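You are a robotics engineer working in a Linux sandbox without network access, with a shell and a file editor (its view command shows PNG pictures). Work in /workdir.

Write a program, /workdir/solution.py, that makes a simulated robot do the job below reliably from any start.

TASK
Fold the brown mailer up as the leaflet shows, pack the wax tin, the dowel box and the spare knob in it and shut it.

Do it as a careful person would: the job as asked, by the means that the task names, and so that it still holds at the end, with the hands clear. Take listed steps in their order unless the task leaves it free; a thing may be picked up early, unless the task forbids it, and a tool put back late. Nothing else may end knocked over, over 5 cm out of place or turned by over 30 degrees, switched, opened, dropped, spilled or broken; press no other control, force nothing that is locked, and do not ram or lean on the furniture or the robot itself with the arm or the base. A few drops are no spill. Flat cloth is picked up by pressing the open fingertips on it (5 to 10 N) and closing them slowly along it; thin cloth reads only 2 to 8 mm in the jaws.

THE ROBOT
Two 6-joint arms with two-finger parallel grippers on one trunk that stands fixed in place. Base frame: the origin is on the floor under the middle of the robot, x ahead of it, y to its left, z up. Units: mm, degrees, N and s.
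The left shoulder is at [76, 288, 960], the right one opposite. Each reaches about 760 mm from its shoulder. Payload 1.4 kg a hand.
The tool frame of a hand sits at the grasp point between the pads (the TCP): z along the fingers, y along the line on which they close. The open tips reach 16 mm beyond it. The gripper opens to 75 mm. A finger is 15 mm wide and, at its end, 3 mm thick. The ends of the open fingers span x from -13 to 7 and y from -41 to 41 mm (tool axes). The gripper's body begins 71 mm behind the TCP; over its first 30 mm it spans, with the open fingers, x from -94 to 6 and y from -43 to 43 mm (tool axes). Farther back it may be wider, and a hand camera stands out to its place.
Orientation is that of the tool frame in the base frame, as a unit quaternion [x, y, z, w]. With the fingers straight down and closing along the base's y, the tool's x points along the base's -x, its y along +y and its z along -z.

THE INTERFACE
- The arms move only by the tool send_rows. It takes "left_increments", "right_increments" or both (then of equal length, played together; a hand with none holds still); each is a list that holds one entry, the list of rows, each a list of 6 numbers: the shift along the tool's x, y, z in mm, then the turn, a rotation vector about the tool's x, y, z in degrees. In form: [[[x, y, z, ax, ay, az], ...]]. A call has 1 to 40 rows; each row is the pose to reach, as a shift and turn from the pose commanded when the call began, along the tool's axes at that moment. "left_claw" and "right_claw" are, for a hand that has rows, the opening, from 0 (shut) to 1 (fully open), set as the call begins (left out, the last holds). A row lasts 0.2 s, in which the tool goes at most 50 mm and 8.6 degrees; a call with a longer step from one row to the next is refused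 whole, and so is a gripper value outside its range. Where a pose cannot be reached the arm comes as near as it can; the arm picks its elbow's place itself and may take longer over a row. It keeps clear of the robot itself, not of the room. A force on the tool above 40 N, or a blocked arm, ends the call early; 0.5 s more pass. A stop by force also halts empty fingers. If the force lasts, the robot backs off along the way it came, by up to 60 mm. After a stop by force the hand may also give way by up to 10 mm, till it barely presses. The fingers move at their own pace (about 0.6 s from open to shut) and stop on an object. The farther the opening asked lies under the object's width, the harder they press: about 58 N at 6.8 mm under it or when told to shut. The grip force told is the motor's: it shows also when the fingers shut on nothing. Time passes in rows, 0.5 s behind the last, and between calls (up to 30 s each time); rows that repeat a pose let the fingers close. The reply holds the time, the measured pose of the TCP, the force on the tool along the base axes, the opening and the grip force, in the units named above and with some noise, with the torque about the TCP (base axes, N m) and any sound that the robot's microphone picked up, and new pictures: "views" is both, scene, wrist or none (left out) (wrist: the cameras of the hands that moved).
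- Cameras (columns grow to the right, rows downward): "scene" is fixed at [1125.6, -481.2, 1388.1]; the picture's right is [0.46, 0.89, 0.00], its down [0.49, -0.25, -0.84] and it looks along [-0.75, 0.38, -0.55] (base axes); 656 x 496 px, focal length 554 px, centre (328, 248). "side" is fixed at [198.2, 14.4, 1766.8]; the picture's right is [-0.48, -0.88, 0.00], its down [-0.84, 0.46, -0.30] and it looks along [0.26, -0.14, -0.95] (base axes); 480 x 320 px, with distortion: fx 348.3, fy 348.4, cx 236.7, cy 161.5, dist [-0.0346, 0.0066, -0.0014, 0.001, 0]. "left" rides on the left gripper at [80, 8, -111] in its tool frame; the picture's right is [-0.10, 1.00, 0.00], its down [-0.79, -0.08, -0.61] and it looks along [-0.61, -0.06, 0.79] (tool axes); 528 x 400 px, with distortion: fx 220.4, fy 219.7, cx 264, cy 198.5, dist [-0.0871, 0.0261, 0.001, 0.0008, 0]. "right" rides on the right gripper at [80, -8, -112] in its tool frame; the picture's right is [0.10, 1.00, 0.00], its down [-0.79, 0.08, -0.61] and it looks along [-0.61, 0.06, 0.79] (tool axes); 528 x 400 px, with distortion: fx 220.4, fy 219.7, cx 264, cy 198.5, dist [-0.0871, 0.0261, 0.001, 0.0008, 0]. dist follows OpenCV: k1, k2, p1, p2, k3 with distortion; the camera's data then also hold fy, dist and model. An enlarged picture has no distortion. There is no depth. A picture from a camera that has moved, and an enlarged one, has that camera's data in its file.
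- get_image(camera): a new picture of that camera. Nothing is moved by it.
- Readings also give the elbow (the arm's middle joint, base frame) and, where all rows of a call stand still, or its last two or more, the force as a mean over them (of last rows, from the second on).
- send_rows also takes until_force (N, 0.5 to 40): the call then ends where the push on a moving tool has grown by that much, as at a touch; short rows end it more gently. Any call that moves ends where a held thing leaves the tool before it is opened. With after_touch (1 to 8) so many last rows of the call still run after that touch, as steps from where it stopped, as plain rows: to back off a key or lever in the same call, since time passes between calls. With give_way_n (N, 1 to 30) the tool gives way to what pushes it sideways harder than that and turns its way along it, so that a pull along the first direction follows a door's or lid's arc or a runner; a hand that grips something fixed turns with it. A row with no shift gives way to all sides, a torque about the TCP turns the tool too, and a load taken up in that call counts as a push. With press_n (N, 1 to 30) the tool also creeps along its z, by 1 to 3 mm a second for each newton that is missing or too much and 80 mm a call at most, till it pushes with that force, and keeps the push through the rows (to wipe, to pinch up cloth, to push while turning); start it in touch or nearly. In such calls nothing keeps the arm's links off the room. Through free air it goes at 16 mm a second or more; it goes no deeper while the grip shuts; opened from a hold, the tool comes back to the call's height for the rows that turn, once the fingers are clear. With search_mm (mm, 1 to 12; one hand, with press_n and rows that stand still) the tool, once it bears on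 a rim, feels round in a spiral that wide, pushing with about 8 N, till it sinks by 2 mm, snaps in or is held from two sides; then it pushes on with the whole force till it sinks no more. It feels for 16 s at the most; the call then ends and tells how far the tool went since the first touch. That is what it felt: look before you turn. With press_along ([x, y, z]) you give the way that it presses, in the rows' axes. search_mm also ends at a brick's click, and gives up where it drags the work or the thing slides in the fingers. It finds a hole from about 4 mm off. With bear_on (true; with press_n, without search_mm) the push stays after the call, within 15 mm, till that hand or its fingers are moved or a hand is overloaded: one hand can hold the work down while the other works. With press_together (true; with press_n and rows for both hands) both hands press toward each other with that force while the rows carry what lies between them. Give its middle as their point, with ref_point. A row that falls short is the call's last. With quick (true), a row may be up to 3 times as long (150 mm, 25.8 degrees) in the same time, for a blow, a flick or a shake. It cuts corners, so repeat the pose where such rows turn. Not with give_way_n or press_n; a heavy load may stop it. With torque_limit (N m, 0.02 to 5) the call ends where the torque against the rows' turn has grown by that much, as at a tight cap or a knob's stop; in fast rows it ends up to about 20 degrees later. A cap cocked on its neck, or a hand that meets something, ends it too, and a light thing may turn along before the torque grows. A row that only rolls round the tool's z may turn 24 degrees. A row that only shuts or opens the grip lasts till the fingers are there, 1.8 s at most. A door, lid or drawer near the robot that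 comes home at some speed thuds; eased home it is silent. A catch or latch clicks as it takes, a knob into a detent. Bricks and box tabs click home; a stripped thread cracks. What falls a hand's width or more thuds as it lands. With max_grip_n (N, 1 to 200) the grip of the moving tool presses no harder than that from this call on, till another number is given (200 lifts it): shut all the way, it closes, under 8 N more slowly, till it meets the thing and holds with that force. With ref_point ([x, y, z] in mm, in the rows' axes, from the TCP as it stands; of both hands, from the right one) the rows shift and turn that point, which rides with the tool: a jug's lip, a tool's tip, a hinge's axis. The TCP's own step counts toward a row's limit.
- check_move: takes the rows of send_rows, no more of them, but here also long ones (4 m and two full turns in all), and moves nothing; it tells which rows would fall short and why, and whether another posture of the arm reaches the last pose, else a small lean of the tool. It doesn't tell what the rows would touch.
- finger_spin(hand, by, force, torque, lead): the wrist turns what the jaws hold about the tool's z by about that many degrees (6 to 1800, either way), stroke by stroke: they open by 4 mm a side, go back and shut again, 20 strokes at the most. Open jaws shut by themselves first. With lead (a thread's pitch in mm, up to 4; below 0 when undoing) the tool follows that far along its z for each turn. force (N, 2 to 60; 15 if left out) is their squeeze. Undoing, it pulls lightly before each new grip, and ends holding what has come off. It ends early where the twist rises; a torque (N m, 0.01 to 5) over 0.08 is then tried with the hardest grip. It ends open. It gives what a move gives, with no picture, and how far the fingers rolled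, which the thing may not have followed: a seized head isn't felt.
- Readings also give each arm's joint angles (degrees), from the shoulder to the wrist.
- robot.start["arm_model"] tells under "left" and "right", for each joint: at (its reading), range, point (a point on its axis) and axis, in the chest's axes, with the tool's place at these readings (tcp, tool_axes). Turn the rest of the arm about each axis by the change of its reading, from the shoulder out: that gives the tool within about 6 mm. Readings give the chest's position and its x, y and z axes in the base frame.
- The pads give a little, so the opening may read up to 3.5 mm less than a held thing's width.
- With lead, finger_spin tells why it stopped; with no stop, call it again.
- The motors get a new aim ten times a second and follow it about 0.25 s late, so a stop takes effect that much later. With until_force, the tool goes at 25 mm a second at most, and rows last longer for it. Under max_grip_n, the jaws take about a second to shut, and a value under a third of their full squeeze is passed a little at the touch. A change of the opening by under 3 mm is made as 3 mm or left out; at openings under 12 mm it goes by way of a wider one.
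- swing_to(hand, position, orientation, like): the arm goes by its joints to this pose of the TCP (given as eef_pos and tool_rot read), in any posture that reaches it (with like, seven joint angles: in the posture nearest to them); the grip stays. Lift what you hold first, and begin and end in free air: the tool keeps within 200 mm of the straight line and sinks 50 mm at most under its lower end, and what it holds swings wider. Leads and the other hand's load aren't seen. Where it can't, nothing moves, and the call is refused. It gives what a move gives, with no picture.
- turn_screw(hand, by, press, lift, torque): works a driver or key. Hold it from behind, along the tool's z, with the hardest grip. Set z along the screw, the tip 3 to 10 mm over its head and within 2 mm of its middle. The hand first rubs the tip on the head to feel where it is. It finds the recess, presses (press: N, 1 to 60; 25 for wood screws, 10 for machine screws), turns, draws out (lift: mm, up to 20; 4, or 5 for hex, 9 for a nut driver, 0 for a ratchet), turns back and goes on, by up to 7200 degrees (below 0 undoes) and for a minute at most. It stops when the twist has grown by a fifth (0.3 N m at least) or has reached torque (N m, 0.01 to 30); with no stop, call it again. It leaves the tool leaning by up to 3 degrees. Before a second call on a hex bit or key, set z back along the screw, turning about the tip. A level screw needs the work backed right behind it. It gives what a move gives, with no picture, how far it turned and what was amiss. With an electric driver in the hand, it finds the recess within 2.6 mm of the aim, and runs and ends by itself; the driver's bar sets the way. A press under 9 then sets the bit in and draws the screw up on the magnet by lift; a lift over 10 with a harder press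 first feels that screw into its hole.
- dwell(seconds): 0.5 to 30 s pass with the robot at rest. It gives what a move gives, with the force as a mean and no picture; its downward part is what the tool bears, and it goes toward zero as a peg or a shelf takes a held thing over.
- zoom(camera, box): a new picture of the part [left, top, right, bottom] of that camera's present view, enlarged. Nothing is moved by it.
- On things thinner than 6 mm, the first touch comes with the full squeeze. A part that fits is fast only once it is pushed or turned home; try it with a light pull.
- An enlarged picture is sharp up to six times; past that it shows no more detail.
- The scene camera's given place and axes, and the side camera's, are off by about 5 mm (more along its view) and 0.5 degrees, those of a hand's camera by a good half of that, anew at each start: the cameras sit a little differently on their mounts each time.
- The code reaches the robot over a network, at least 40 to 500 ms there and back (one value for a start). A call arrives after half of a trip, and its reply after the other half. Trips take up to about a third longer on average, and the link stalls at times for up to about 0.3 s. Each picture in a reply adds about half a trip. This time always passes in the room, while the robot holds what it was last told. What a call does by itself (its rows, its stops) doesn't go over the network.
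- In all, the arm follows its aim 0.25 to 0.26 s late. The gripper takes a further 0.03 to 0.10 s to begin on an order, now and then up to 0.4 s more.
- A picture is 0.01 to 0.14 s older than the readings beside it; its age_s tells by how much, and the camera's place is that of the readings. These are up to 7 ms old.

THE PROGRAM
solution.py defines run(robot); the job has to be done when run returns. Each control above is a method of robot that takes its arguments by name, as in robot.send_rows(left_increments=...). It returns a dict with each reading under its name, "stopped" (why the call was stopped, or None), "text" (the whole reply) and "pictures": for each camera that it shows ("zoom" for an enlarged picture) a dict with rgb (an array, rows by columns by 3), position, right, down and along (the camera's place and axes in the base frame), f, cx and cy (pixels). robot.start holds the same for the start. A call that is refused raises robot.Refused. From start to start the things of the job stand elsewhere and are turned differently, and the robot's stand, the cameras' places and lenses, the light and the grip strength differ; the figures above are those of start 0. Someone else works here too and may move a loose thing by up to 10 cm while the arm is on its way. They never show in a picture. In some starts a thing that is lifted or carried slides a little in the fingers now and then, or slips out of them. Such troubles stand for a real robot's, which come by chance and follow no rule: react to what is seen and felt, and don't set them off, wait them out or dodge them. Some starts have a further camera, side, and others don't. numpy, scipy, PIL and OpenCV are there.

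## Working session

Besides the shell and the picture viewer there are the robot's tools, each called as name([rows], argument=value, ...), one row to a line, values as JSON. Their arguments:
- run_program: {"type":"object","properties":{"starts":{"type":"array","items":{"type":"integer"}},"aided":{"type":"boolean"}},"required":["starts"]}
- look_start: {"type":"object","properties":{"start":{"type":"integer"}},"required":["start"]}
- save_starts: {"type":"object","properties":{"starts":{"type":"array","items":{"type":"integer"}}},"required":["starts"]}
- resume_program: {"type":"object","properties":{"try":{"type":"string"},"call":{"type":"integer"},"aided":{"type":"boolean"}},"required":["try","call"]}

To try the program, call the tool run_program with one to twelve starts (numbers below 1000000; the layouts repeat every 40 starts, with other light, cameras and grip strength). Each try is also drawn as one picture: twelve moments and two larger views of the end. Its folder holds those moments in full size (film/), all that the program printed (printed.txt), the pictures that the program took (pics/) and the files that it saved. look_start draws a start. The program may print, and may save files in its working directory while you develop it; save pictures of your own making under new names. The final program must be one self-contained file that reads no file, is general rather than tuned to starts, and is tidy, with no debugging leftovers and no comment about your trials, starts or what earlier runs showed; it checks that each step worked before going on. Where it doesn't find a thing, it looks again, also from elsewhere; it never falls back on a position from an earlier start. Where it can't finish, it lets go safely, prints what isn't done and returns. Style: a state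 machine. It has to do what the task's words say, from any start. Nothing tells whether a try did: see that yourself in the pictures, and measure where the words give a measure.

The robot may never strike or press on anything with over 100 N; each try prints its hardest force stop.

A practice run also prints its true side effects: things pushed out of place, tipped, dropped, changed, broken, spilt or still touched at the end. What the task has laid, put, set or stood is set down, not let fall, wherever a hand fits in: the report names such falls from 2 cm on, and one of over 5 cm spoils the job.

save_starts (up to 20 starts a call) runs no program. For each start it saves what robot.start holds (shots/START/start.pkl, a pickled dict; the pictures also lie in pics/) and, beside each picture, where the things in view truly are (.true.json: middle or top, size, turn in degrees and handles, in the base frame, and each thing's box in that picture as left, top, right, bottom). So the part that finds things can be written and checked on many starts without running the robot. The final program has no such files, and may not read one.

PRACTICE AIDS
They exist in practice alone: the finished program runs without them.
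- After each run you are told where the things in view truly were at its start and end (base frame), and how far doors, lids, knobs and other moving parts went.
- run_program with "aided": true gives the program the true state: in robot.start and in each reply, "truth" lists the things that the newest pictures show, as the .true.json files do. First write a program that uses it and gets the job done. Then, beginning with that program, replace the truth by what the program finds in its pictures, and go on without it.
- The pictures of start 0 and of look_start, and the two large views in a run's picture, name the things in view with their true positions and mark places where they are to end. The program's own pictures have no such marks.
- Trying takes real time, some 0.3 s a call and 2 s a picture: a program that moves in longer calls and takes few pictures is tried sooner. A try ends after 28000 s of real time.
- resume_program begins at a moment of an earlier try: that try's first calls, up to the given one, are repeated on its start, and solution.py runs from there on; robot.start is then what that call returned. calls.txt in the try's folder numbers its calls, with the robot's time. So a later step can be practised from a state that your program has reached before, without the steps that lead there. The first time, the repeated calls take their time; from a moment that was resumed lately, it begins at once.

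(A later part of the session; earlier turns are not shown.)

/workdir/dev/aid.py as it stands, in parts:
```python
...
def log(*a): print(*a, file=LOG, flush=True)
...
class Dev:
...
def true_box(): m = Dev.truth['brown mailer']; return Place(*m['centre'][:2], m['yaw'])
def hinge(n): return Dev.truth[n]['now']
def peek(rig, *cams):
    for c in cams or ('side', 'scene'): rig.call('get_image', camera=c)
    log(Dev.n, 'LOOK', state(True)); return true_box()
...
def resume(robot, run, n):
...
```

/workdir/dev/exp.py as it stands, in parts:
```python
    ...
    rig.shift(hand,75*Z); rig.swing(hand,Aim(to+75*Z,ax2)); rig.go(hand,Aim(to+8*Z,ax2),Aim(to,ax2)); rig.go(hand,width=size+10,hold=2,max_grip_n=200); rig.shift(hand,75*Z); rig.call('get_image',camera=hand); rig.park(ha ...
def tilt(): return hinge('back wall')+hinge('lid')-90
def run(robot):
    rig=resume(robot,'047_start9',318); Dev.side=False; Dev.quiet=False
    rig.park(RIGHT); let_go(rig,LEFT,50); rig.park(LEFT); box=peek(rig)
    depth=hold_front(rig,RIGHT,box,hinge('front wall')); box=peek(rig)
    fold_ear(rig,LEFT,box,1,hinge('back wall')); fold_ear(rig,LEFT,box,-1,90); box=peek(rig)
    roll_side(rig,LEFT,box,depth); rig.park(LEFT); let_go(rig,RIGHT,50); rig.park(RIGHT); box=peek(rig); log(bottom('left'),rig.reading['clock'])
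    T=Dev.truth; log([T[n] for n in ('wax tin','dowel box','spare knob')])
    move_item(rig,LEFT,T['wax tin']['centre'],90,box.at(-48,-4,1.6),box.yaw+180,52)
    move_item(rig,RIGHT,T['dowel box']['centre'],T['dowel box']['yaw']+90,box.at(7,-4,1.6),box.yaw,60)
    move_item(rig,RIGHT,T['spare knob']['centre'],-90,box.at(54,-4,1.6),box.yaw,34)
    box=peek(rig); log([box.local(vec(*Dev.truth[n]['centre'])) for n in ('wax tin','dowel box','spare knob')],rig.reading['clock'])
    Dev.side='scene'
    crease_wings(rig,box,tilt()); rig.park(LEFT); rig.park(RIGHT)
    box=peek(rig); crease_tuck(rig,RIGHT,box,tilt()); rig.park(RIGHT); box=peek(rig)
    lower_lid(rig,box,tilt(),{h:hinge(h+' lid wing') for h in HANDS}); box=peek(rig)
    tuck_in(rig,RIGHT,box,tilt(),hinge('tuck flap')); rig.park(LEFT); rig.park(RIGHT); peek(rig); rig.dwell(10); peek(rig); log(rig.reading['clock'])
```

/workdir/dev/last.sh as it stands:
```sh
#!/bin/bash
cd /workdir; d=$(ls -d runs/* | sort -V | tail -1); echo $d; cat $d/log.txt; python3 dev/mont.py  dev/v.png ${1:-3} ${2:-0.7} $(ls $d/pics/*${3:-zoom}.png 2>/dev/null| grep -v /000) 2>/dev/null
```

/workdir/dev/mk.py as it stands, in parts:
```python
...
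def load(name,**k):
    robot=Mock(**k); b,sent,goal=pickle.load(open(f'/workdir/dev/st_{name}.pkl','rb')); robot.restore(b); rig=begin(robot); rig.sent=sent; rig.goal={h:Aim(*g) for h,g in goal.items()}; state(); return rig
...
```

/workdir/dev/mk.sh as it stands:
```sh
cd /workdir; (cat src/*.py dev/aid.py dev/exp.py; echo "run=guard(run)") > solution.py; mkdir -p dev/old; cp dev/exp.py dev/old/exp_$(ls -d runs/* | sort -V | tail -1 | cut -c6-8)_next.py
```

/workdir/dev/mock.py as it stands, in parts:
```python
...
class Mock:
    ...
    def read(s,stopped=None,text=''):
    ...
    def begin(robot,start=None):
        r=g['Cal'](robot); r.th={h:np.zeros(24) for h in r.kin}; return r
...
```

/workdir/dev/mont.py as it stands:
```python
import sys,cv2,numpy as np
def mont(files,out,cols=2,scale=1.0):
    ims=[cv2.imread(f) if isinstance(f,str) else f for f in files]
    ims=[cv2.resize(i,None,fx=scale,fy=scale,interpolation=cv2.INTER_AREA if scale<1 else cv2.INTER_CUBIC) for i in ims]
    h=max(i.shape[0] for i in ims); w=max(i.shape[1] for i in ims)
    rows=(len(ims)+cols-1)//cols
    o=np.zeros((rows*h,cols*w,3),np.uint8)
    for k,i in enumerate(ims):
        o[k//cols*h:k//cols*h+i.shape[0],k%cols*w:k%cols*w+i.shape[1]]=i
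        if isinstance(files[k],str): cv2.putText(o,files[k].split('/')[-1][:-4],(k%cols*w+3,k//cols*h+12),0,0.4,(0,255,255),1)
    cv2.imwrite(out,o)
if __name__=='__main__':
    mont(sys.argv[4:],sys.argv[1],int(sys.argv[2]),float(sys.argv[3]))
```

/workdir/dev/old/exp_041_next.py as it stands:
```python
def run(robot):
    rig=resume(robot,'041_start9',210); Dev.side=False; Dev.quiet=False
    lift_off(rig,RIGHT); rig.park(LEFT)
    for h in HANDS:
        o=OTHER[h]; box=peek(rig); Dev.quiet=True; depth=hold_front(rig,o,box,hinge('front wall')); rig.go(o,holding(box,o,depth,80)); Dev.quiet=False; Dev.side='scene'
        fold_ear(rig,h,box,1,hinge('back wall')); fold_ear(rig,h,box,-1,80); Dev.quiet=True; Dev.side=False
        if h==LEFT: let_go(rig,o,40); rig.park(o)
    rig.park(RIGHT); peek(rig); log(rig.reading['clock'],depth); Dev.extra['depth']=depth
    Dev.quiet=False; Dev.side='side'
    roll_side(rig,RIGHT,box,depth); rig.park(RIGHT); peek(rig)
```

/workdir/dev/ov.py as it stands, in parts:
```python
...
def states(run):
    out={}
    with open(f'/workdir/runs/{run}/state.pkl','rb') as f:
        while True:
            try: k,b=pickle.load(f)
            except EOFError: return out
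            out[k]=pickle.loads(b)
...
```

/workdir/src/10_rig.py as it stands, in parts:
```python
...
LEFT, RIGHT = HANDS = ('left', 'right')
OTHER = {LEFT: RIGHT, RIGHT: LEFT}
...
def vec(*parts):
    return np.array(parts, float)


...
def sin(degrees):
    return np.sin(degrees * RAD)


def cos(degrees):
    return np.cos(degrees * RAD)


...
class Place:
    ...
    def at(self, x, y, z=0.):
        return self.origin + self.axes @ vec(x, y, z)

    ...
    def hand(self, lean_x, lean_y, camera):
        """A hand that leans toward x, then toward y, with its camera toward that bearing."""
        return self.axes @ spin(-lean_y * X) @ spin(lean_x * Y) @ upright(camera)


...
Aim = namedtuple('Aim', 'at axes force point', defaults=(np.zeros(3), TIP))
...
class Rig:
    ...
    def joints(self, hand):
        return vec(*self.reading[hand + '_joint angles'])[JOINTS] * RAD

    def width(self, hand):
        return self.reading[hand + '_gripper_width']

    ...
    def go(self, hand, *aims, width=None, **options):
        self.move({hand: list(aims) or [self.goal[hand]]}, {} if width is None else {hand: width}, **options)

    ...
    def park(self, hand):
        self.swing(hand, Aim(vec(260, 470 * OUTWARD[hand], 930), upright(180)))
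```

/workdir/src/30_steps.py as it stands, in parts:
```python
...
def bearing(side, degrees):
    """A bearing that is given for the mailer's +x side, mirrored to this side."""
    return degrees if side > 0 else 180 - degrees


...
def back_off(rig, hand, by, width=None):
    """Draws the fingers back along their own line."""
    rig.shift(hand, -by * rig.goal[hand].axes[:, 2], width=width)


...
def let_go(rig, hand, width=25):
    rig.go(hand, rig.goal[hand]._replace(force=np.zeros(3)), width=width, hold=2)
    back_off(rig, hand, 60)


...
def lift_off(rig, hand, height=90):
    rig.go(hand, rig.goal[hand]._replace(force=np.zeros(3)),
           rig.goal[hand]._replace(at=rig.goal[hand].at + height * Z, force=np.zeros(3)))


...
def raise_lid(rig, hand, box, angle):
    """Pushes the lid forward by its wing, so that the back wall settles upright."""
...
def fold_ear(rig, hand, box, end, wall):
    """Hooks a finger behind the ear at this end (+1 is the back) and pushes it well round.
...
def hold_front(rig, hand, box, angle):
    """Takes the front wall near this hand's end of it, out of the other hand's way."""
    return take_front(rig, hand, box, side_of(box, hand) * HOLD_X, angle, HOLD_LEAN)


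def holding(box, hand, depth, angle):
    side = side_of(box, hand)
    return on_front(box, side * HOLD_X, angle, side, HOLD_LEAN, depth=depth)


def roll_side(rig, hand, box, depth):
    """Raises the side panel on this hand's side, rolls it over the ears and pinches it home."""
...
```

```bash
cd /workdir; grep -n "raise_lid" dev/old/exp_04[2-6]_next.py | cut -c1-250; python3 - <<'E'
s=open('/workdir/dev/exp.py').read()
a=s.index("    rig=resume("); b=s.index("    T=Dev.truth")
s=s[:a]+'''    rig=resume(robot,'041_start9',210); Dev.side=False; Dev.quiet=False
    lift_off(rig,RIGHT); rig.park(LEFT)
    for h in HANDS:
        o=OTHER[h]; box=peek(rig); Dev.quiet=True; depth=hold_front(rig,o,box,hinge('front wall')); rig.go(o,holding(box,o,depth,80))
        fold_ear(rig,h,box,1,hinge('back wall')); fold_ear(rig,h,box,-1,80)
        if h==LEFT: let_go(rig,o,40); rig.park(o)
    box=peek(rig); raise_lid(rig,RIGHT,box,hinge('back wall')); box=peek(rig); Dev.quiet=False
    roll_side(rig,RIGHT,box,depth); rig.park(RIGHT); let_go(rig,LEFT,40); rig.park(LEFT); box=peek(rig)
    depth=hold_front(rig,RIGHT,box,hinge('front wall')); box=peek(rig)
    roll_side(rig,LEFT,box,depth); rig.park(LEFT); let_go(rig,RIGHT,50); rig.park(RIGHT); box=peek(rig); log(rig.reading['clock'])
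    if hinge('left inner wall')<80 or hinge('left outer wall')<85 or hinge('right outer wall')<85: return
'''+s[b:]
open('/workdir/dev/exp.py','w').write(s)
E
sh dev/mk.sh
```

```text
dev/old/exp_042_next.py:3:    raise_lid(rig,RIGHT,box,hinge('back wall')); rig.park(RIGHT); peek(rig)
dev/old/exp_043_next.py:4:    raise_lid(rig,RIGHT,box,hinge('back wall')); rig.park(RIGHT); peek(rig)
```

resume_program(try="041_start9", call=210, aided=true)

```text
start 9: the program ran to its end; ended at 482 s after 90 calls; force stops 0; side effects: none; picture: runs/049_start9/film.png
truly, at the start (base frame, mm): brown mailer middle [321.0, 111.0, 741.0], turned -61.0 degrees; wax tin middle [451.0, 451.0, 750.0], turned 166.0 degrees; brown mailer inside top [325.0, 113.0, 742.0], turned -61.0 degrees; dowel box middle [268.0, -310.0, 750.0], turned -151.0 degrees; spare knob middle [451.0, -114.0, 751.0], turned 59.0 degrees; brown mailer left back ear middle [336.0, 254.0, 741.0], turned to 0.0 degrees (shut 90.0, open 0.0); brown mailer back wall middle [394.0, 151.0, 741.0], turned to -0.0 degrees (shut 90.0, open 0.0); brown mailer left outer wall middle [263.0, 219.0, 741.0], turned to -0.0 degrees (shut 90.0, open 0.0); brown mailer left wall top middle [249.0, 245.0, 741.0], turned to 0.0 degrees (shut 90.0, open 0.0); brown mailer left lid wing middle [416.0, 285.0, 741.0], turned to 0.0 degrees (shut 90.0, open 0.0); brown mailer right front ear middle [306.0, -31.0, 741.0], turned to -0.0 degrees (shut 90.0, open 0.0); brown mailer left inner wall middle [235.0, 270.0, 741.0], turned to 0.0 degrees (shut 90.0, open 0.0); brown mailer lid middle [466.0, 190.0, 741.0], turned to -0.0 degrees (shut 90.0, open 0.0); brown mailer right inner wall middle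 [408.0, -48.0, 741.0], turned to 0.0 degrees (shut 90.0, open 0.0); brown mailer left front ear middle [193.0, 176.0, 741.0], turned to -0.0 degrees (shut 90.0, open 0.0); brown mailer right wall top middle [394.0, -23.0, 741.0], turned to 0.0 degrees (shut 90.0, open 0.0)
truly, at the end (base frame, mm): brown mailer middle [394.0, 0.0, 741.0], turned -94.0 degrees; wax tin middle [451.0, 451.0, 750.0], turned 166.0 degrees; brown mailer inside top [398.0, -1.0, 742.0], turned -94.0 degrees; dowel box middle [268.0, -310.0, 750.0], turned -151.0 degrees; spare knob middle [378.0, -451.0, 751.0], turned 59.0 degrees; brown mailer left wall top middle [403.0, 128.0, 785.0], turned to 55.7 degrees (shut 90.0, open 0.0); brown mailer right lid wing middle [447.0, -112.0, 852.0], turned to 2.8 degrees (shut 90.0, open 0.0); brown mailer left inner wall middle [401.0, 104.0, 801.0], turned to 44.1 degrees (shut 90.0, open 0.0); brown mailer right wall top middle [388.0, -94.0, 795.0], turned to 86.6 degrees (shut 90.0, open 0.0); brown mailer left outer wall middle [402.0, 112.0, 762.0], turned to 51.1 degrees (shut 90.0, open 0.0); brown mailer right front ear middle [357.0, -92.0, 766.0], turned to 89.5 degrees (shut 90.0, open 0.0); brown mailer left lid wing middle [462.0, 103.0, 852.0], turned to 0.2 degrees (shut 90.0, open 0.0); brown mailer left front ear middle [369.0, 95.0, 766.0], turned to 89.3 degrees (shut 90.0, open 0.0); brown mailer right outer wall middle [388.0, -96.0, 768.0], turned to 89.5 degrees (shut 90.0, open 0.0); brown mailer right inner wall middle [389.0, -91.0, 769.0], turned to 92.6 degrees (shut 90.0, open 0.0); brown mailer right back ear middle [421.0, -96.0, 768.0], turned to 89.5 degrees (shut 90.0, open 0.0)
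truly, parts that move: brown mailer left back ear turns from 90 (shut) to 0 (open) degrees: 0 at the start, -0.8 to 151.8 on the way, 89.6 at the end; brown mailer back wall turns from 90 (shut) to 0 (open) degrees: -0 at the start, -0 to 91.8 on the way, 87.2 at the end; brown mailer left outer wall turns from 90 (shut) to 0 (open) degrees: -0 at the start, -0 to 90.5 on the way, 51.1 at the end; brown mailer left wall top turns from 90 (shut) to 0 (open) degrees: 0 at the start, 0 to 103.3 on the way, 55.7 at the end; brown mailer left lid wing turns from 90 (shut) to 0 (open) degrees: 0 at the start, 0 to 0.8 on the way, 0.2 at the end; brown mailer right front ear turns from 90 (shut) to 0 (open) degrees: -0 at the start, -5.4 to 154.4 on the way, 89.5 at the end; brown mailer left inner wall turns from 90 (shut) to 0 (open) degrees: 0 at the start, 0 to 79.2 on the way, 44.1 at the end; brown mailer lid turns from 90 (shut) to 0 (open) degrees: -0 at the start, -0.3 to 7.4 on the way, 0.8 at the end
```

```bash
cd /workdir; sh dev/last.sh 5 0.5 scene | cut -c1-200
```

```text
runs/049_start9
211 run.lift_off r w75 e[-1  1  0] F[ 0  1 -2] 387,4,741,-91 bw=72 rfe=-5 lfe=-5 fw=88
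214 LOOK 387,4,741,-91 bw=72 rfe=-5 lfe~-5 fw=88
232 LOOK 389,3,741,-92 lbe=90 bw=72 rfe=-5 lfe=93 fw=80
247 LOOK 390,1,741,-92 lbe=90 bw=72 rfe=92 lfe=93 fw=80 rbe=93
252 LOOK 389,1,741,-92 lbe=90 bw=84 rfe=92 lfe=93 fw=80 rbe~93 rlw=3
253 roll_side.go l w2 e[ 1 -1  1] F[0 1 6] 390,8,779,-92 low=24 fw=90
255 roll_side.go r w0 e[ 0 -1 -1] F[ 0  0 -1] 391,8,780,-92
256 roll_side.move r w0 e[ 0 -2 -3] F[-1 -2 -1] l w2 e[ 1 -1  1] F[-1  1  2] 390,0,743,-92 low=10 row=45
257 roll_side.go l w2 e[0 0 0] F[ 0  2 10] 390,-1,742,-92
258 roll_side.go r w0 e[ 0 -3 -2] F[ 1 -1 -1] 390,-1,741,-92 row=74
259 roll_side.go r w30 e[-1 -2 -2] F[ 0  0 -1] 390,-1,741,-92 rwt=2 row=87
260 roll_side.go r w30 e[ 0 -1  1] F[ 0 -2  3] 390,-1,741,-92 rfe=98 riw=14 rwt=83 row=91
261 roll_side.go r w30 e[3 2 3] F[-1 -1  2] 390,-1,741,-92 rfe=96 riw=34 rwt=88
262 roll_side.go r w30 e[3 3 2] F[0 0 2] 390,-1,741,-92 rfe=92 riw=54 rwt=91
263 roll_side.go r w10 e[3 1 1] F[ 1 -1  3] 390,0,741,-92 riw=98 rwt=75 rbe=90
   text  heard: click, click
264 roll_side.go r w6 e[ 0 -3  0] F[ 1  0 11] 390,0,741,-92 rfe=90 riw=93 rwt=88
265 roll_side.go r w26 e[ 0 -1  0] F[0 0 0] 390,0,741,-92
266 roll_side.back_off r w26 e[-1  1 -1] F[ 0  0 -2] 390,0,741,-92
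268 run.let_go l w40 e[ 0 -1  0] F[1 0 0] 390,0,741,-92 bw=87
269 run.let_go l w40 e[-1  0 -1] F[ 0  0 -1] 390,0,741,-92
272 LOOK 390,0,741,-92 lbe~90 bw~87 low=10 rfe=90 riw=93 lfe=92 rwt=87 fw~90 rbe=90 row=90 rlw=3
273 hold_front.take_front r w56 e[ 0 -1 -1] F[-1 -2  0] 390,0,741,-92
274 hold_front.take_front r w56 e[ 1 -1  0] F[-1  0  1] 390,0,741,-92
275 hold_front.take_front r w2 e[1 0 1] F[0 0 0] 392,-1,741,-93
276 hold_front.take_front r w2 e[ 0 -2  1] F[-1  0 14] 392,-1,741,-93
278 LOOK 392,-1,741,-93 lbe=90 bw=87 low=10 rfe=90 riw=93 lfe=92 rwt=87 fw=90 rbe=90 row=90 rlw=3
279 roll_side.go r w2 e[0 0 1] F[ 0 -1  2] 394,-11,779,-94
281 roll_side.go l w0 e[ 0  1 -1] F[2 1 0] 394,-10,779,-94
282 roll_side.move l w0 e[ 1  1 -3] F[ 1  1 -1] r w2 e[2 1 1] F[-2 -3  3] 395,0,742,-94 low=47
283 roll_side.go r w2 e[1 1 0] F[ 2 -1 12] 395,0,742,-94
284 roll_side.go l w0 e[ 0  1 -2] F[1 0 0] 395,0,742,-94 low=76
285 roll_side.go l w30 e[-1  1 -3] F[1 1 0] 395,0,741,-94 low=88
286 roll_side.go l w30 e[-1  1  0] F[-1  2  3] 395,0,741,-94 lbe=92 low=90 lwt=83 liw=10
287 roll_side.go l w30 e[ 1 -1  2] F[-2  0  3] 395,0,741,-94 lwt=103 liw=15
288 roll_side.go l w30 e[ 3 -3  3] F[-2  0  2] 395,0,741,-94 liw=38
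289 roll_side.go l w14 e[ 2 -3  1] F[1 2 2] 395,-1,741,-94 lbe=90 lwt=89 liw=77
290 roll_side.go l w14 e[0 0 3] F[-2  1 19] 395,-1,741,-94
291 roll_side.go l w15 e[ 0 -1  2] F[ 0  0 17] 395,-1,741,-94
292 roll_side.go l w16 e[-1 -2  0] F[ 0  0 11] 395,-1,741,-94 liw=79
293 roll_side.go l w26 e[-1 -1 -1] F[0 0 0] 394,0,741,-94 liw=75 lfe=90
294 roll_side.back_off l w25 e[-1 -1  0] F[ 1 -1  0] 394,0,741,-94 low=57 lwt=58 liw=45
296 run.let_go r w50 e[1 0 0] F[0 0 0] 394,0,741,-94
297 run.let_go r w50 e[ 0  0 -1] F[1 2 0] 394,0,741,-94
300 LOOK 394,0,741,-94 lbe~90 bw~87 low=51 lwt=56 rfe=90 liw=44 riw=93 lfe=89 rwt=87 fw~90 rbe=90 row=90 rlw=3
481.8
```

```bash
cd /workdir; for r in 044 045 046 047; do echo == $r; tail -n +1 runs/${r}_start9/log.txt | grep -v "^   text.*stops" | cut -c1-150 | tail -14; done; cat dev/old/exp_044_next.py dev/old/exp_045_next.py | grep -v "^def bottom\|a,b,c=\|return '" | cut -c1-220
```

```text
== 044
275 roll_side.go l w2 e[ 3 -1  1] F[-1 -1  3] 393,8,779,-93 low=24 lfe=79 fw=88
279 roll_side.go r w0 e[ 1 -2  0] F[ 1  0 -1] 393,8,779,-93 lfe=81
282 roll_side.move r w0 e[ 1 -2 -2] F[ 2 -2 -2] l w2 e[ 2 -2  1] F[0 2 4] 393,0,742,-92 low=9 lfe=77 fw=90 row=46
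285 roll_side.go l w2 e[ 2 -1  0] F[ 1  1 12] 393,0,741,-93
288 roll_side.go r w0 e[-1 -1 -1] F[ 1 -2 -1] 393,0,741,-93 row=76
291 roll_side.go r w30 e[-1 -2 -1] F[ 0 -1 -1] 393,0,741,-92 rwt=2 row=88
294 roll_side.go r w30 e[1 0 1] F[-1 -1  2] 393,0,741,-92 rfe=94 riw=16 rwt=81 row=90
297 roll_side.go r w30 e[3 1 3] F[-1  0  2] 393,0,741,-92 rfe=92 riw=34 rwt=88
300 roll_side.go r w30 e[3 2 2] F[ 0 -1  2] 393,0,741,-92 rfe=90 riw=55 rwt=93
303 roll_side.go r w6 e[ 3 -2  3] F[-1  0 11] 393,1,741,-92 riw=105 rwt=75 rbe=90
306 roll_side.let_go r w30 e[ 4 -3  4] F[0 0 0] 393,1,741,-92 rwt=73
309 roll_side.let_go r w30 e[ 0  0 -1] F[ 1  1 -1] 393,1,741,-92
312 run.shift r w30 e[ 0  2 -3] F[ 0  0 -1] 393,1,741,-92
315 LOOK 393,1,741,-92 lbe=76 bw=84 low=9 rfe=90 riw=105 lfe=77 rwt~73 fw=89 rbe~90 row~90
== 045
324 LOOK 393,1,741,-92 lbe=76 bw~84 low=9 rfe=90 riw=62 lfe=77 rwt=48 fw=89 rbe=88 row=52
328 run.go r w50 e[-6 -8 -4] F[ 2  1 26] 393,1,741,-92 riw=65 rwt=53 rbe=82 row=47

right_grip_force: 0.2
right_joint angles: [28.5, 28.3, 0.0, 110.2, 29.3, 69.9, -57.3]
right_elbow: [187.9, -231.1, 1191.9]
right joints allow a turn about the tool's z of: [180.0, -60.0]
chest position: [-0.3, 0.0, 960.0]
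chest axes: [[1.0, 0.0, 0.0004], [0.0, 1.0, -0.0001], [-0.0004, 0.0001, 1.0]]
331 run.lift_off r w50 e[ 1 -1 -1] F[ 0  0 -2] 393,1,741,-92 riw=62 rwt=49 rbe=87 row=49
333 LOOK 393,1,741,-92 lbe=76 bw~85 low=9 rfe=90 riw=62 lfe=77 rwt=49 fw=89 rbe=87 row=49
339 run.let_go l w40 e[ 0 -1  0] F[-1  2  0] 393,1,741,-92
342 run.let_go l w40 e[-1  0  0] F[ 1 -1  0] 393,1,741,-92
347 LOOK 393,1,741,-92 lbe=76 bw~84 low=9 rfe=90 riw=62 lfe=77 rwt=49 fw~88 rbe~87 row=49
== 046
335 LOOK 407,-2,741,-89 lbe=76 bw=83 low=9 rfe=90 riw=105 lfe=77 rwt=73 fw=89 rbe=90 row=90
== 047
   text  heard: click, click
306 run.go r w6 e[-2  0  0] F[-1  0 14] 393,1,741,-92 riw=92 rwt=88
12 90.0 88.4 92.1 bottom 91.37 1.14 12.4
308 run.go r w6 e[-2 -1 -1] F[ 0  0 11] 393,1,741,-92
8 90.0 88.4 92.1 bottom 91.37 1.14 9.8
310 run.go r w6 e[-3 -1 -2] F[1 1 7] 393,1,741,-92
5 90.0 88.5 92.0 bottom 91.37 1.13 4.9
312 run.go r w6 e[-3 -1 -2] F[1 2 8] 393,1,741,-92
3 90.0 88.5 92.0 bottom 91.37 1.13 4.9
314 run.go r w26 e[ 0 -1 -2] F[ 1  0 -3] 393,1,741,-92
89.5 88.3 92.0 bottom 91.19 1.18
316 run.back_off r w26 e[ 1  0 -2] F[ 1  1 -1] 393,1,741,-92
89.5 88.3 92.0 bottom 91.19 1.18
318 LOOK 393,1,741,-92 lbe=76 bw=87 low=9 rfe=90 riw=92 lfe=77 rwt=88 fw=89 rbe=90 row=90
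def run(robot):
    rig=resume(robot,'044_start9',315); Dev.side='scene right'; Dev.quiet=False; depth=29.6; box=true_box()
    log(robot.start.keys()); log(robot.start['text'])
    side=side_of(box,RIGHT)
    def look():
        a=Aim(box.at(side*95,0,75),box.hand(-side*0,-15,bearing(side,-150)))
        rig.swing(RIGHT,a,OPEN); r=rig.call('get_image',camera='right'); zoom(rig,box.at(side*91,0,5),130,'right')
    for F in (12,30):
        ax=box.hand(side*25,0,bearing(side,0))
        rig.swing(RIGHT,Aim(box.at(side*91,0,90),ax),50)
        rig.go(RIGHT,Aim(box.at(side*91,0,60),ax),Aim(box.at(side*91,0,55),ax),Aim(box.at(side*91,0,55),ax,F*Z),hold=3)
        log(rig.reading['text'][-300:])
        lift_off(rig,RIGHT,40); peek(rig,'right','scene')
    rig.park(RIGHT); zoom(rig,box.at(side*91,0,5),130); let_go(rig,LEFT,40); rig.park(LEFT); zoom(rig,box.at(side*91,0,5),130); peek(rig)
def run(robot):
    rig=resume(robot,'044_start9',315); Dev.side=False; Dev.quiet=True; box=true_box()
    let_go(rig,LEFT,40)
    rig.swing(LEFT,Aim(box.at(10,-10,45),box.hand(0,-8,180)),OPEN)
    zoom(rig,box.at(91,0,5),130,'left'); zoom(rig,box.at(91,28,2),55,'left'); zoom(rig,box.at(91,-28,2),55,'left'); rig.shift(LEFT,80*Z); rig.park(LEFT)
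    rig.swing(RIGHT,Aim(box.at(-10,-10,45),box.hand(0,-8,0)),OPEN)
    zoom(rig,box.at(-91,0,5),130,'right'); zoom(rig,box.at(-91,28,2),55,'right'); zoom(rig,box.at(-205,0,18),130,'right')
    peek(rig)
```

```bash
cd /workdir; cat >> dev/aid.py <<'E'
def bottom(s='right'):
    a,b,c=[hinge(s+' '+n) for n in ('outer wall','wall top','inner wall')]; r=np.radians([a,a+b,a+b+c]); L=vec(54.1,4.8,53.1)
    return '%.1f %.1f %.1f bottom %.2f %.2f'%(a,b,c,95.7+L@np.cos(r),L@np.sin(r))
def tilt(): return hinge('back wall')+hinge('lid')-90
E
python3 - <<'E'
s=open('/workdir/dev/exp.py').read()
a=s.index("    rig=resume("); b=s.index("    T=Dev.truth")
s=s[:a]+'''    rig=resume(robot,'049_start9',288); Dev.side=False; Dev.quiet=False; box=true_box(); hand=LEFT; side=-1
    def inner_tip(x, z, outward, forward, gap=30):
        return Aim(box.at(side * x, -5, z), box.hand(side * outward, -forward, bearing(side, -90)), point=vec(0, side * gap / 2, 16))
    rig.go(hand, inner_tip(93, 23, 0, 25, 0), width=0, step=4, hold=3, max_grip_n=200); peek(rig,'left'); log(bottom('left'),rig.reading['left_grip_force'])
    if rig.width(hand)>10:
        rig.go(hand, inner_tip(93, 23, 10, 25, 0), inner_tip(93, 23, 0, 25, 0), turn=2, hold=2); log(bottom('left'))
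    for grip, height in ((12, 18), (8, 14), (5, 10)):
        rig.go(hand, inner_tip(93, height, 0, 25, 0)._replace(force=12 * Z), width=0, step=2, hold=3, max_grip_n=grip); log(bottom('left'))
        if 'click' in rig.reading['text']: break
    else: return
    rig.go(hand, inner_tip(93, height, 0, 25, 0), width=25, hold=2, max_grip_n=200)
    back_off(rig, hand, 70)
    rig.park(LEFT); let_go(rig,RIGHT,50); rig.park(RIGHT); box=peek(rig); log(rig.reading['clock'])
    if hinge('left inner wall')<80 or hinge('left outer wall')<85 or hinge('right outer wall')<85: return
'''+s[b:]
s=s.replace("def tilt(): return hinge('back wall')+hinge('lid')-90\n","")
open('/workdir/dev/exp.py','w').write(s)
E
sh dev/mk.sh
```

```text
(no output)
```

resume_program(try="049_start9", call=288, aided=true)

```text
start 9: the program ran to its end; ended at 547 s after 46 calls; force stops 0; side effects: none; picture: runs/050_start9/film.png
truly, at the start (base frame, mm): brown mailer middle [321.0, 111.0, 741.0], turned -61.0 degrees; wax tin middle [451.0, 451.0, 750.0], turned 166.0 degrees; brown mailer inside top [325.0, 113.0, 742.0], turned -61.0 degrees; dowel box middle [268.0, -310.0, 750.0], turned -151.0 degrees; spare knob middle [451.0, -114.0, 751.0], turned 59.0 degrees; brown mailer left back ear middle [336.0, 254.0, 741.0], turned to 0.0 degrees (shut 90.0, open 0.0); brown mailer back wall middle [394.0, 151.0, 741.0], turned to -0.0 degrees (shut 90.0, open 0.0); brown mailer left outer wall middle [263.0, 219.0, 741.0], turned to -0.0 degrees (shut 90.0, open 0.0); brown mailer left wall top middle [249.0, 245.0, 741.0], turned to 0.0 degrees (shut 90.0, open 0.0); brown mailer left lid wing middle [416.0, 285.0, 741.0], turned to 0.0 degrees (shut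 90.0, open 0.0); brown mailer right front ear middle [306.0, -31.0, 741.0], turned to -0.0 degrees (shut 90.0, open 0.0); brown mailer left inner wall middle [235.0, 270.0, 741.0], turned to 0.0 degrees (shut 90.0, open 0.0); brown mailer lid middle [466.0, 190.0, 741.0], turned to -0.0 degrees (shut 90.0, open 0.0); brown mailer right inner wall middle [408.0, -48.0, 741.0], turned to 0.0 degrees (shut 90.0, open 0.0); brown mailer left front ear middle [193.0, 176.0, 741.0], turned to -0.0 degrees (shut 90.0, open 0.0); brown mailer right wall top middle [394.0, -23.0, 741.0], turned to 0.0 degrees (shut 90.0, open 0.0)
truly, at the end (base frame, mm): brown mailer middle [411.0, -38.0, 741.0], turned -107.0 degrees; wax tin middle [442.0, 15.0, 752.0], turned 155.0 degrees; brown mailer inside top [415.0, -39.0, 742.0], turned -107.0 degrees; dowel box middle [434.0, -31.0, 752.0], turned 164.0 degrees; spare knob middle [387.0, -61.0, 753.0], turned 55.0 degrees; brown mailer right lid wing middle [440.0, -159.0, 852.0], turned to 2.7 degrees (shut 90.0, open 0.0); brown mailer right wall top middle [384.0, -127.0, 795.0], turned to 86.6 degrees (shut 90.0, open 0.0); brown mailer right outer wall middle [383.0, -129.0, 768.0], turned to 89.5 degrees (shut 90.0, open 0.0); brown mailer right front ear middle [354.0, -118.0, 767.0], turned to 89.5 degrees (shut 90.0, open 0.0); brown mailer right inner wall middle [385.0, -125.0, 769.0], turned to 92.7 degrees (shut 90.0, open 0.0); brown mailer right back ear middle [414.0, -136.0, 767.0], turned to 89.5 degrees (shut 90.0, open 0.0)
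truly, parts that move: brown mailer left back ear turns from 90 (shut) to 0 (open) degrees: 0 at the start, -0.8 to 151.8 on the way, 89.5 at the end; brown mailer back wall turns from 90 (shut) to 0 (open) degrees: -0 at the start, -0 to 91.8 on the way, 89.4 at the end; brown mailer left outer wall turns from 90 (shut) to 0 (open) degrees: -0 at the start, -0 to 90.5 on the way, 89.5 at the end; brown mailer left wall top turns from 90 (shut) to 0 (open) degrees: 0 at the start, 0 to 103.3 on the way, 87.7 at the end; brown mailer left lid wing turns from 90 (shut) to 0 (open) degrees: 0 at the start, 0 to 0.8 on the way, 0.2 at the end; brown mailer right front ear turns from 90 (shut) to 0 (open) degrees: -0 at the start, -5.4 to 154.4 on the way, 89.5 at the end; brown mailer left inner wall turns from 90 (shut) to 0 (open) degrees: 0 at the start, 0 to 107.4 on the way, 92.7 at the end; brown mailer lid turns from 90 (shut) to 0 (open) degrees: -0 at the start, -20.7 to 7.4 on the way, -7 at the end
```

```bash
cd /workdir; sh dev/last.sh 5 0.5 scene | cut -c1-200
```

```text
runs/050_start9
289 run.go l w6 e[0 1 2] F[-3  1  7] 395,-1,741,-94 lbe=90 bw~87 low=90 lwt=73 rfe=90 liw=107 riw=93 lfe=90 rwt=87 fw=90 rbe=90 row=90 rlw~3
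290 LOOK 395,-1,741,-94 lbe=90 bw~87 low=90 lwt=73 rfe=90 liw=107 riw=93 lfe=90 rwt=87 fw=90 rbe=90 row=90 rlw~3
90.3 72.8 107.4 bottom 91.29 2.40 11.9
   text  heard: click, click
291 run.go l w6 e[-2  2  1] F[-1  0 16] 395,-1,741,-94 lwt=88 liw=93
90.0 87.7 92.8 bottom 91.37 1.19
292 run.go l w26 e[-1  1  0] F[-1 -1  1] 395,-1,741,-94
293 run.back_off l w26 e[ 0 -1 -1] F[ 1 -1 -1] 395,-1,741,-94
295 run.let_go r w50 e[1 0 0] F[0 0 0] 395,-1,741,-94 bw=89
296 run.let_go r w50 e[-1 -1 -1] F[0 0 0] 395,-1,741,-94
299 LOOK 395,-1,741,-94 lbe~90 bw~89 low=90 lwt=88 rfe=90 liw=93 riw=93 lfe=90 rwt=87 fw~90 rbe=90 row=90 rlw=3
478.9
[{'name': 'wax tin', 'centre': [451.0, 451.0, 750.0], 'size': [52.0, 52.0, 20.0], 'yaw': 166.0, 'tilt': 0, 'foot_top_z': [740.0, 760.0], 'n': 299}, {'name': 'dowel box', 'centre': [268.0, -310.0, 750.
302 move_item.go l w75 e[0 1 1] F[0 0 0] 395,-1,741,-94
303 move_item.grip l w51 e[ 0 -1  1] F[-1  0  0] 395,-1,741,-94
304 move_item.shift l w51 e[0 0 0] F[ 0  0 -1] 395,-1,741,-94
   text  the left forearm leant on something, up to 16 N
306 move_item.go l w51 e[ 5 -8  4] F[0 0 2] 383,-14,744,-94 bw=85 lid=-21
307 move_item.go l w62 e[ 6 -7  3] F[ 1 -1  2] 382,-14,745,-94 lid=-19
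308 move_item.shift l w62 e[-1 -1  0] F[-1  1 -1] 381,-13,741,-94 bw=89 lid=-6 tf=53
313 move_item.go r w75 e[ 0 -2  1] F[-1 -1  0] 382,-13,741,-94 tf=51
314 move_item.grip r w59 e[-1 -2  2] F[ 0  0 -1] 382,-13,741,-94
315 move_item.shift r w59 e[ 0  0 -1] F[-1 -1  0] 382,-13,741,-94
317 move_item.go r w59 e[2 2 3] F[0 0 1] 382,-13,742,-94 lid=-14 tf~49
318 move_item.go r w70 e[2 1 3] F[-1 -1  4] 382,-13,745,-94 bw=86
319 move_item.shift r w70 e[-1  0 -1] F[-1  0  0] 387,-15,741,-95 bw=89 lid=-6 tf=53
324 move_item.go r w75 e[0 0 1] F[0 0 0] 419,-38,741,-105 tf=49
325 move_item.grip r w33 e[0 0 0] F[-1  0  1] 419,-38,741,-105
326 move_item.shift r w33 e[ 0  0 -1] F[ 0  0 -1] 419,-38,741,-105
328 move_item.go r w33 e[-1 -3  6] F[-1 -3 13] 415,-38,741,-107
329 move_item.go r w44 e[ 0 -3  5] F[ 2  0 10] 412,-37,741,-107 fw=87
330 move_item.shift r w44 e[ 0 -2 -2] F[ 1  0 -1] 411,-37,741,-108 fw=89
334 LOOK 411,-38,741,-107 lbe~90 bw~89 low~90 lwt~88 rfe=90 liw~93 lid~-7 riw=93 lfe~90 rwt=87 fw~89 rbe=90 tf~49 row=90 rlw=3
[array([-59.7,  14.1,  12. ]), array([-13.4,  19.9,  12. ]), array([ 29. , -16.2,  13. ])] 546.3
g:739 run:772 crease_wings:597 swing:221 command:160  Trouble('a hand cannot reach [534. 124. 873.]')
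```

```bash
cd /workdir; ls runs/050_start9/film runs/050_start9/pics | head -60; sed -n 1,400p runs/050_start9/calls.txt | sed -n '300,320p' | cut -c1-100
```

```text
runs/050_start9/film:
00_296s.png
01_315s.png
02_332s.png
03_378s.png
04_402s.png
05_424s.png
06_447s.png
07_472s.png
08_479s.png
09_534s.png
10_547s.png
11_547s.png

runs/050_start9/pics:
336_left.json
336_left.png
345_side.json
345_side.png
346_scene.json
346_scene.png
348_left.json
348_left.png
356_left.json
356_left.png
360_right.json
360_right.png
368_right.json
368_right.png
371_right.json
371_right.png
380_right.json
380_right.png
382_side.json
382_side.png
383_scene.json
383_scene.png
300 483.6 s send_rows
301 483.8 s get_image
302 485.0 s send_rows
303 488.4 s send_rows
304 489.6 s send_rows
305 492.3 s send_rows
306 493.7 s send_rows
307 495.1 s send_rows
308 496.3 s send_rows
309 496.4 s get_image
310 500.9 s send_rows
311 505.6 s send_rows
312 505.7 s get_image
313 507.1 s send_rows
314 509.9 s send_rows
315 511.2 s send_rows
316 513.8 s send_rows
317 515.2 s send_rows
318 516.7 s send_rows
319 518.0 s send_rows
320 518.1 s get_image
```

View /workdir/runs/050_start9/film.png

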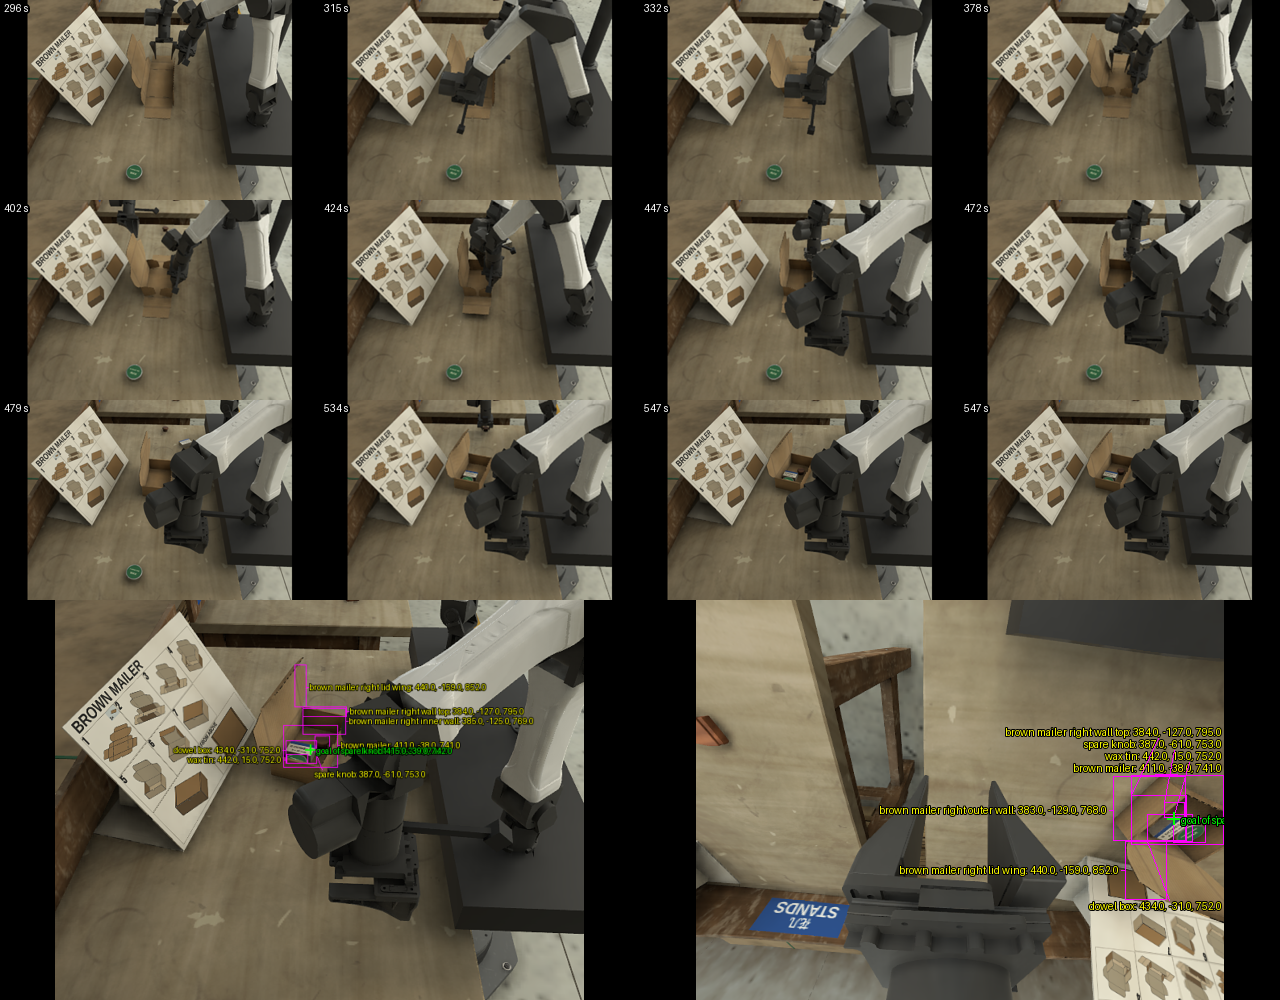

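```bash
cd /workdir; cat dev/ov.py dev/st.py dev/ortho.py dev/mont.py
```

```text
"""overlay the mock's hand hulls on a picture: python3 ov.py run call_no picfile hand"""
from mk import *
import json
from scipy.spatial import ConvexHull
def states(run):
    out={}
    with open(f'/workdir/runs/{run}/state.pkl','rb') as f:
        while True:
            try: k,b=pickle.load(f)
            except EOFError: return out
            out[k]=pickle.loads(b)
def overlay(run,n,pic,hands=HANDS,k=3,crop=None):
    st=states(run)[n]; rd=st[2]; robot=Mock(); rig=begin(robot); rig.reading=rd
    for h in HANDS: rig.arms[h].errors=st[4][h]
    J=json.load(open(f'/workdir/runs/{run}/pics/{pic}.json')); im=cv2.imread(f'/workdir/runs/{run}/pics/{pic}.png')
    im=cv2.resize((255*(im/255)**.55).astype(np.uint8),None,fx=k,fy=k,interpolation=cv2.INTER_CUBIC); allp=[]
    for h in hands:
        tcp,ax=rig.pose(h); K=robot.kin[h]
        for nme,(pts,_) in robot.shape.items():
            if nme.startswith(h) and nme[len(h):] in('body','rail','cyl','stalk','cam','a0','a1','b0','b1','a2','b2'):
                T=(pts-K.tcp)@K.R
                if nme[-2] in 'ab' and nme[-1].isdigit(): T=T+Y*rig.width(h)/2*(1 if nme[-2]=='a' else -1)
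                d=T@ax.T+tcp-vec(*J['position']); z=d@vec(*J['along']); uv=np.c_[J['f']*(d@vec(*J['right']))/z+J['cx'],J['f']*(d@vec(*J['down']))/z+J['cy']]*k
                cv2.polylines(im,[cv2.convexHull(uv.astype(np.int32))],True,(0,255,0),1); allp.append(uv)
    a=np.vstack(allp); x0,y0=np.maximum(a.min(0)-60,0).astype(int); x1,y1=(a.max(0)+60).astype(int)
    return im[y0:y1,x0:x1]
if __name__=='__main__':
    from mont import mont
    ims=[overlay('041_start9',n,p,('left',),4) for n,p in ((213,'243_scene'),(218,'248_scene'),(205,'235_scene'))]
    H=max(i.shape[0] for i in ims); cv2.imwrite('v.png',np.hstack([cv2.copyMakeBorder(i,0,H-i.shape[0],0,0,0) for i in ims]))
import pickle,sys
def states(run):
    out={}
    with open(f'/workdir/runs/{run}/state.pkl','rb') as f:
        while True:
            try: k,b=pickle.load(f)
            except EOFError: return out
            out[k]=pickle.loads(b)
import json,numpy as np,cv2
def load(f):
    j=json.load(open(f[:-4]+'.json')); j={k:(np.array(v) if isinstance(v,list) else v) for k,v in j.items()}
    j['rgb']=cv2.imread(f)[:,:,::-1].copy(); return j
def proj(p,P):
    d=P-p['position']; z=d@p['along']; x=d@p['right']/z; y=d@p['down']/z
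    if 'dist' in p:
        k1,k2,p1,p2,k3=p['dist']; r=x*x+y*y; g=1+k1*r+k2*r*r
        x,y=x*g+2*p1*x*y+p2*(r+2*x*x),y*g+p1*(r+2*y*y)+2*p2*x*y
    return np.stack([p['f']*x+p['cx'],p.get('fy',p['f'])*y+p['cy']],-1)
def ortho(p,x0,x1,y0,y1,res,z=740):
    X,Y=np.meshgrid(np.arange(x1,x0,-res),np.arange(y1,y0,-res),indexing='ij')
    uv=proj(p,np.stack([X,Y,0*X+z],-1)).astype(np.float32)
    return cv2.remap(p['rgb'],uv[...,0],uv[...,1],cv2.INTER_LINEAR)
if __name__=='__main__':
    from mont import mont
    ims=[]
    for s in range(40):
        o=ortho(load(f'shots/{s}/pics/000_side.png'),0,900,-650,650,4)[:,:,::-1].copy()
        o=cv2.convertScaleAbs(o,alpha=110/np.median(o))
        for x in (200,400,600,800): cv2.line(o,(0,(900-x)//4),(8,(900-x)//4),(0,255,255))
        cv2.putText(o,str(s),(5,15),0,.5,(0,255,255))
        ims.append(o)
    mont(ims[:20],'dev/v.png',5); mont(ims[20:],'dev/v2.png',5)
import sys,cv2,numpy as np
def mont(files,out,cols=2,scale=1.0):
    ims=[cv2.imread(f) if isinstance(f,str) else f for f in files]
    ims=[cv2.resize(i,None,fx=scale,fy=scale,interpolation=cv2.INTER_AREA if scale<1 else cv2.INTER_CUBIC) for i in ims]
    h=max(i.shape[0] for i in ims); w=max(i.shape[1] for i in ims)
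    rows=(len(ims)+cols-1)//cols
    o=np.zeros((rows*h,cols*w,3),np.uint8)
    for k,i in enumerate(ims):
        o[k//cols*h:k//cols*h+i.shape[0],k%cols*w:k%cols*w+i.shape[1]]=i
        if isinstance(files[k],str): cv2.putText(o,files[k].split('/')[-1][:-4],(k%cols*w+3,k//cols*h+12),0,0.4,(0,255,255),1)
    cv2.imwrite(out,o)
if __name__=='__main__':
    mont(sys.argv[4:],sys.argv[1],int(sys.argv[2]),float(sys.argv[3]))
```

```bash
cd /workdir/dev; cat > ov2.py <<'E'
from ov import *
def arm_overlay(run,n,pic,h,k=2):
    st=states(run)[n]; rd=st[2]; robot=Mock(); rig=begin(robot); rig.reading=rd
    J=json.load(open(f'/workdir/runs/{run}/pics/{pic}.json')); im=cv2.imread(f'/workdir/runs/{run}/pics/{pic}.png')
    im=cv2.resize((255*(im/255)**.5).astype(np.uint8),None,fx=k,fy=k,interpolation=cv2.INTER_CUBIC)
    import mujoco
    robot.d.qpos[robot.jq[h]]=rig.joints(h)-robot.kin[h].at; mujoco.mj_kinematics(robot.m,robot.d)
    for nme,(pts,_) in robot.shape.items():
        if nme.startswith(h) and '_' not in nme:
            b=robot.d.body(robot.m.geom(nme).bodyid[0]); P=pts@b.xmat.reshape(3,3).T+b.xpos*1000
            d=P-vec(*J['position']); z=d@vec(*J['along']); uv=np.c_[J['f']*(d@vec(*J['right']))/z+J['cx'],J['f']*(d@vec(*J['down']))/z+J['cy']]*k
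            cv2.polylines(im,[cv2.convexHull(uv.astype(np.int32))],True,(0,0,255) if nme[-1]=='4' else (0,255,0),1)
    return im
a=arm_overlay('050_start9',334,'383_scene','left')[150:900,450:1250]
b=arm_overlay('050_start9',333,'382_side','left',3)
cv2.imwrite('v.png',np.hstack([a,b[:750,:800]]))
r=Mock(); K=r.kin['left']; print(((K.pt-K.tcp)@K.R).round(),(K.ax@K.R).round(2),np.degrees(K.at))
E
python3 ov2.py
```

```text
[[ 279.   98.   32.]
 [ 260.   92.   -9.]
 [ 197.   71. -264.]
 [ -44.   -1. -240.]
 [ -82.  -11. -166.]
 [ -44.   -0. -131.]] [[ 0.   0.   1. ]
 [-0.3  1.  -0. ]
 [-0.3  1.  -0. ]
 [-0.3  1.  -0. ]
 [-1.  -0.3  0. ]
 [ 0.  -0.  -1. ]] [16.7 14.3 94.7 70.8 89.5 16.6]
```

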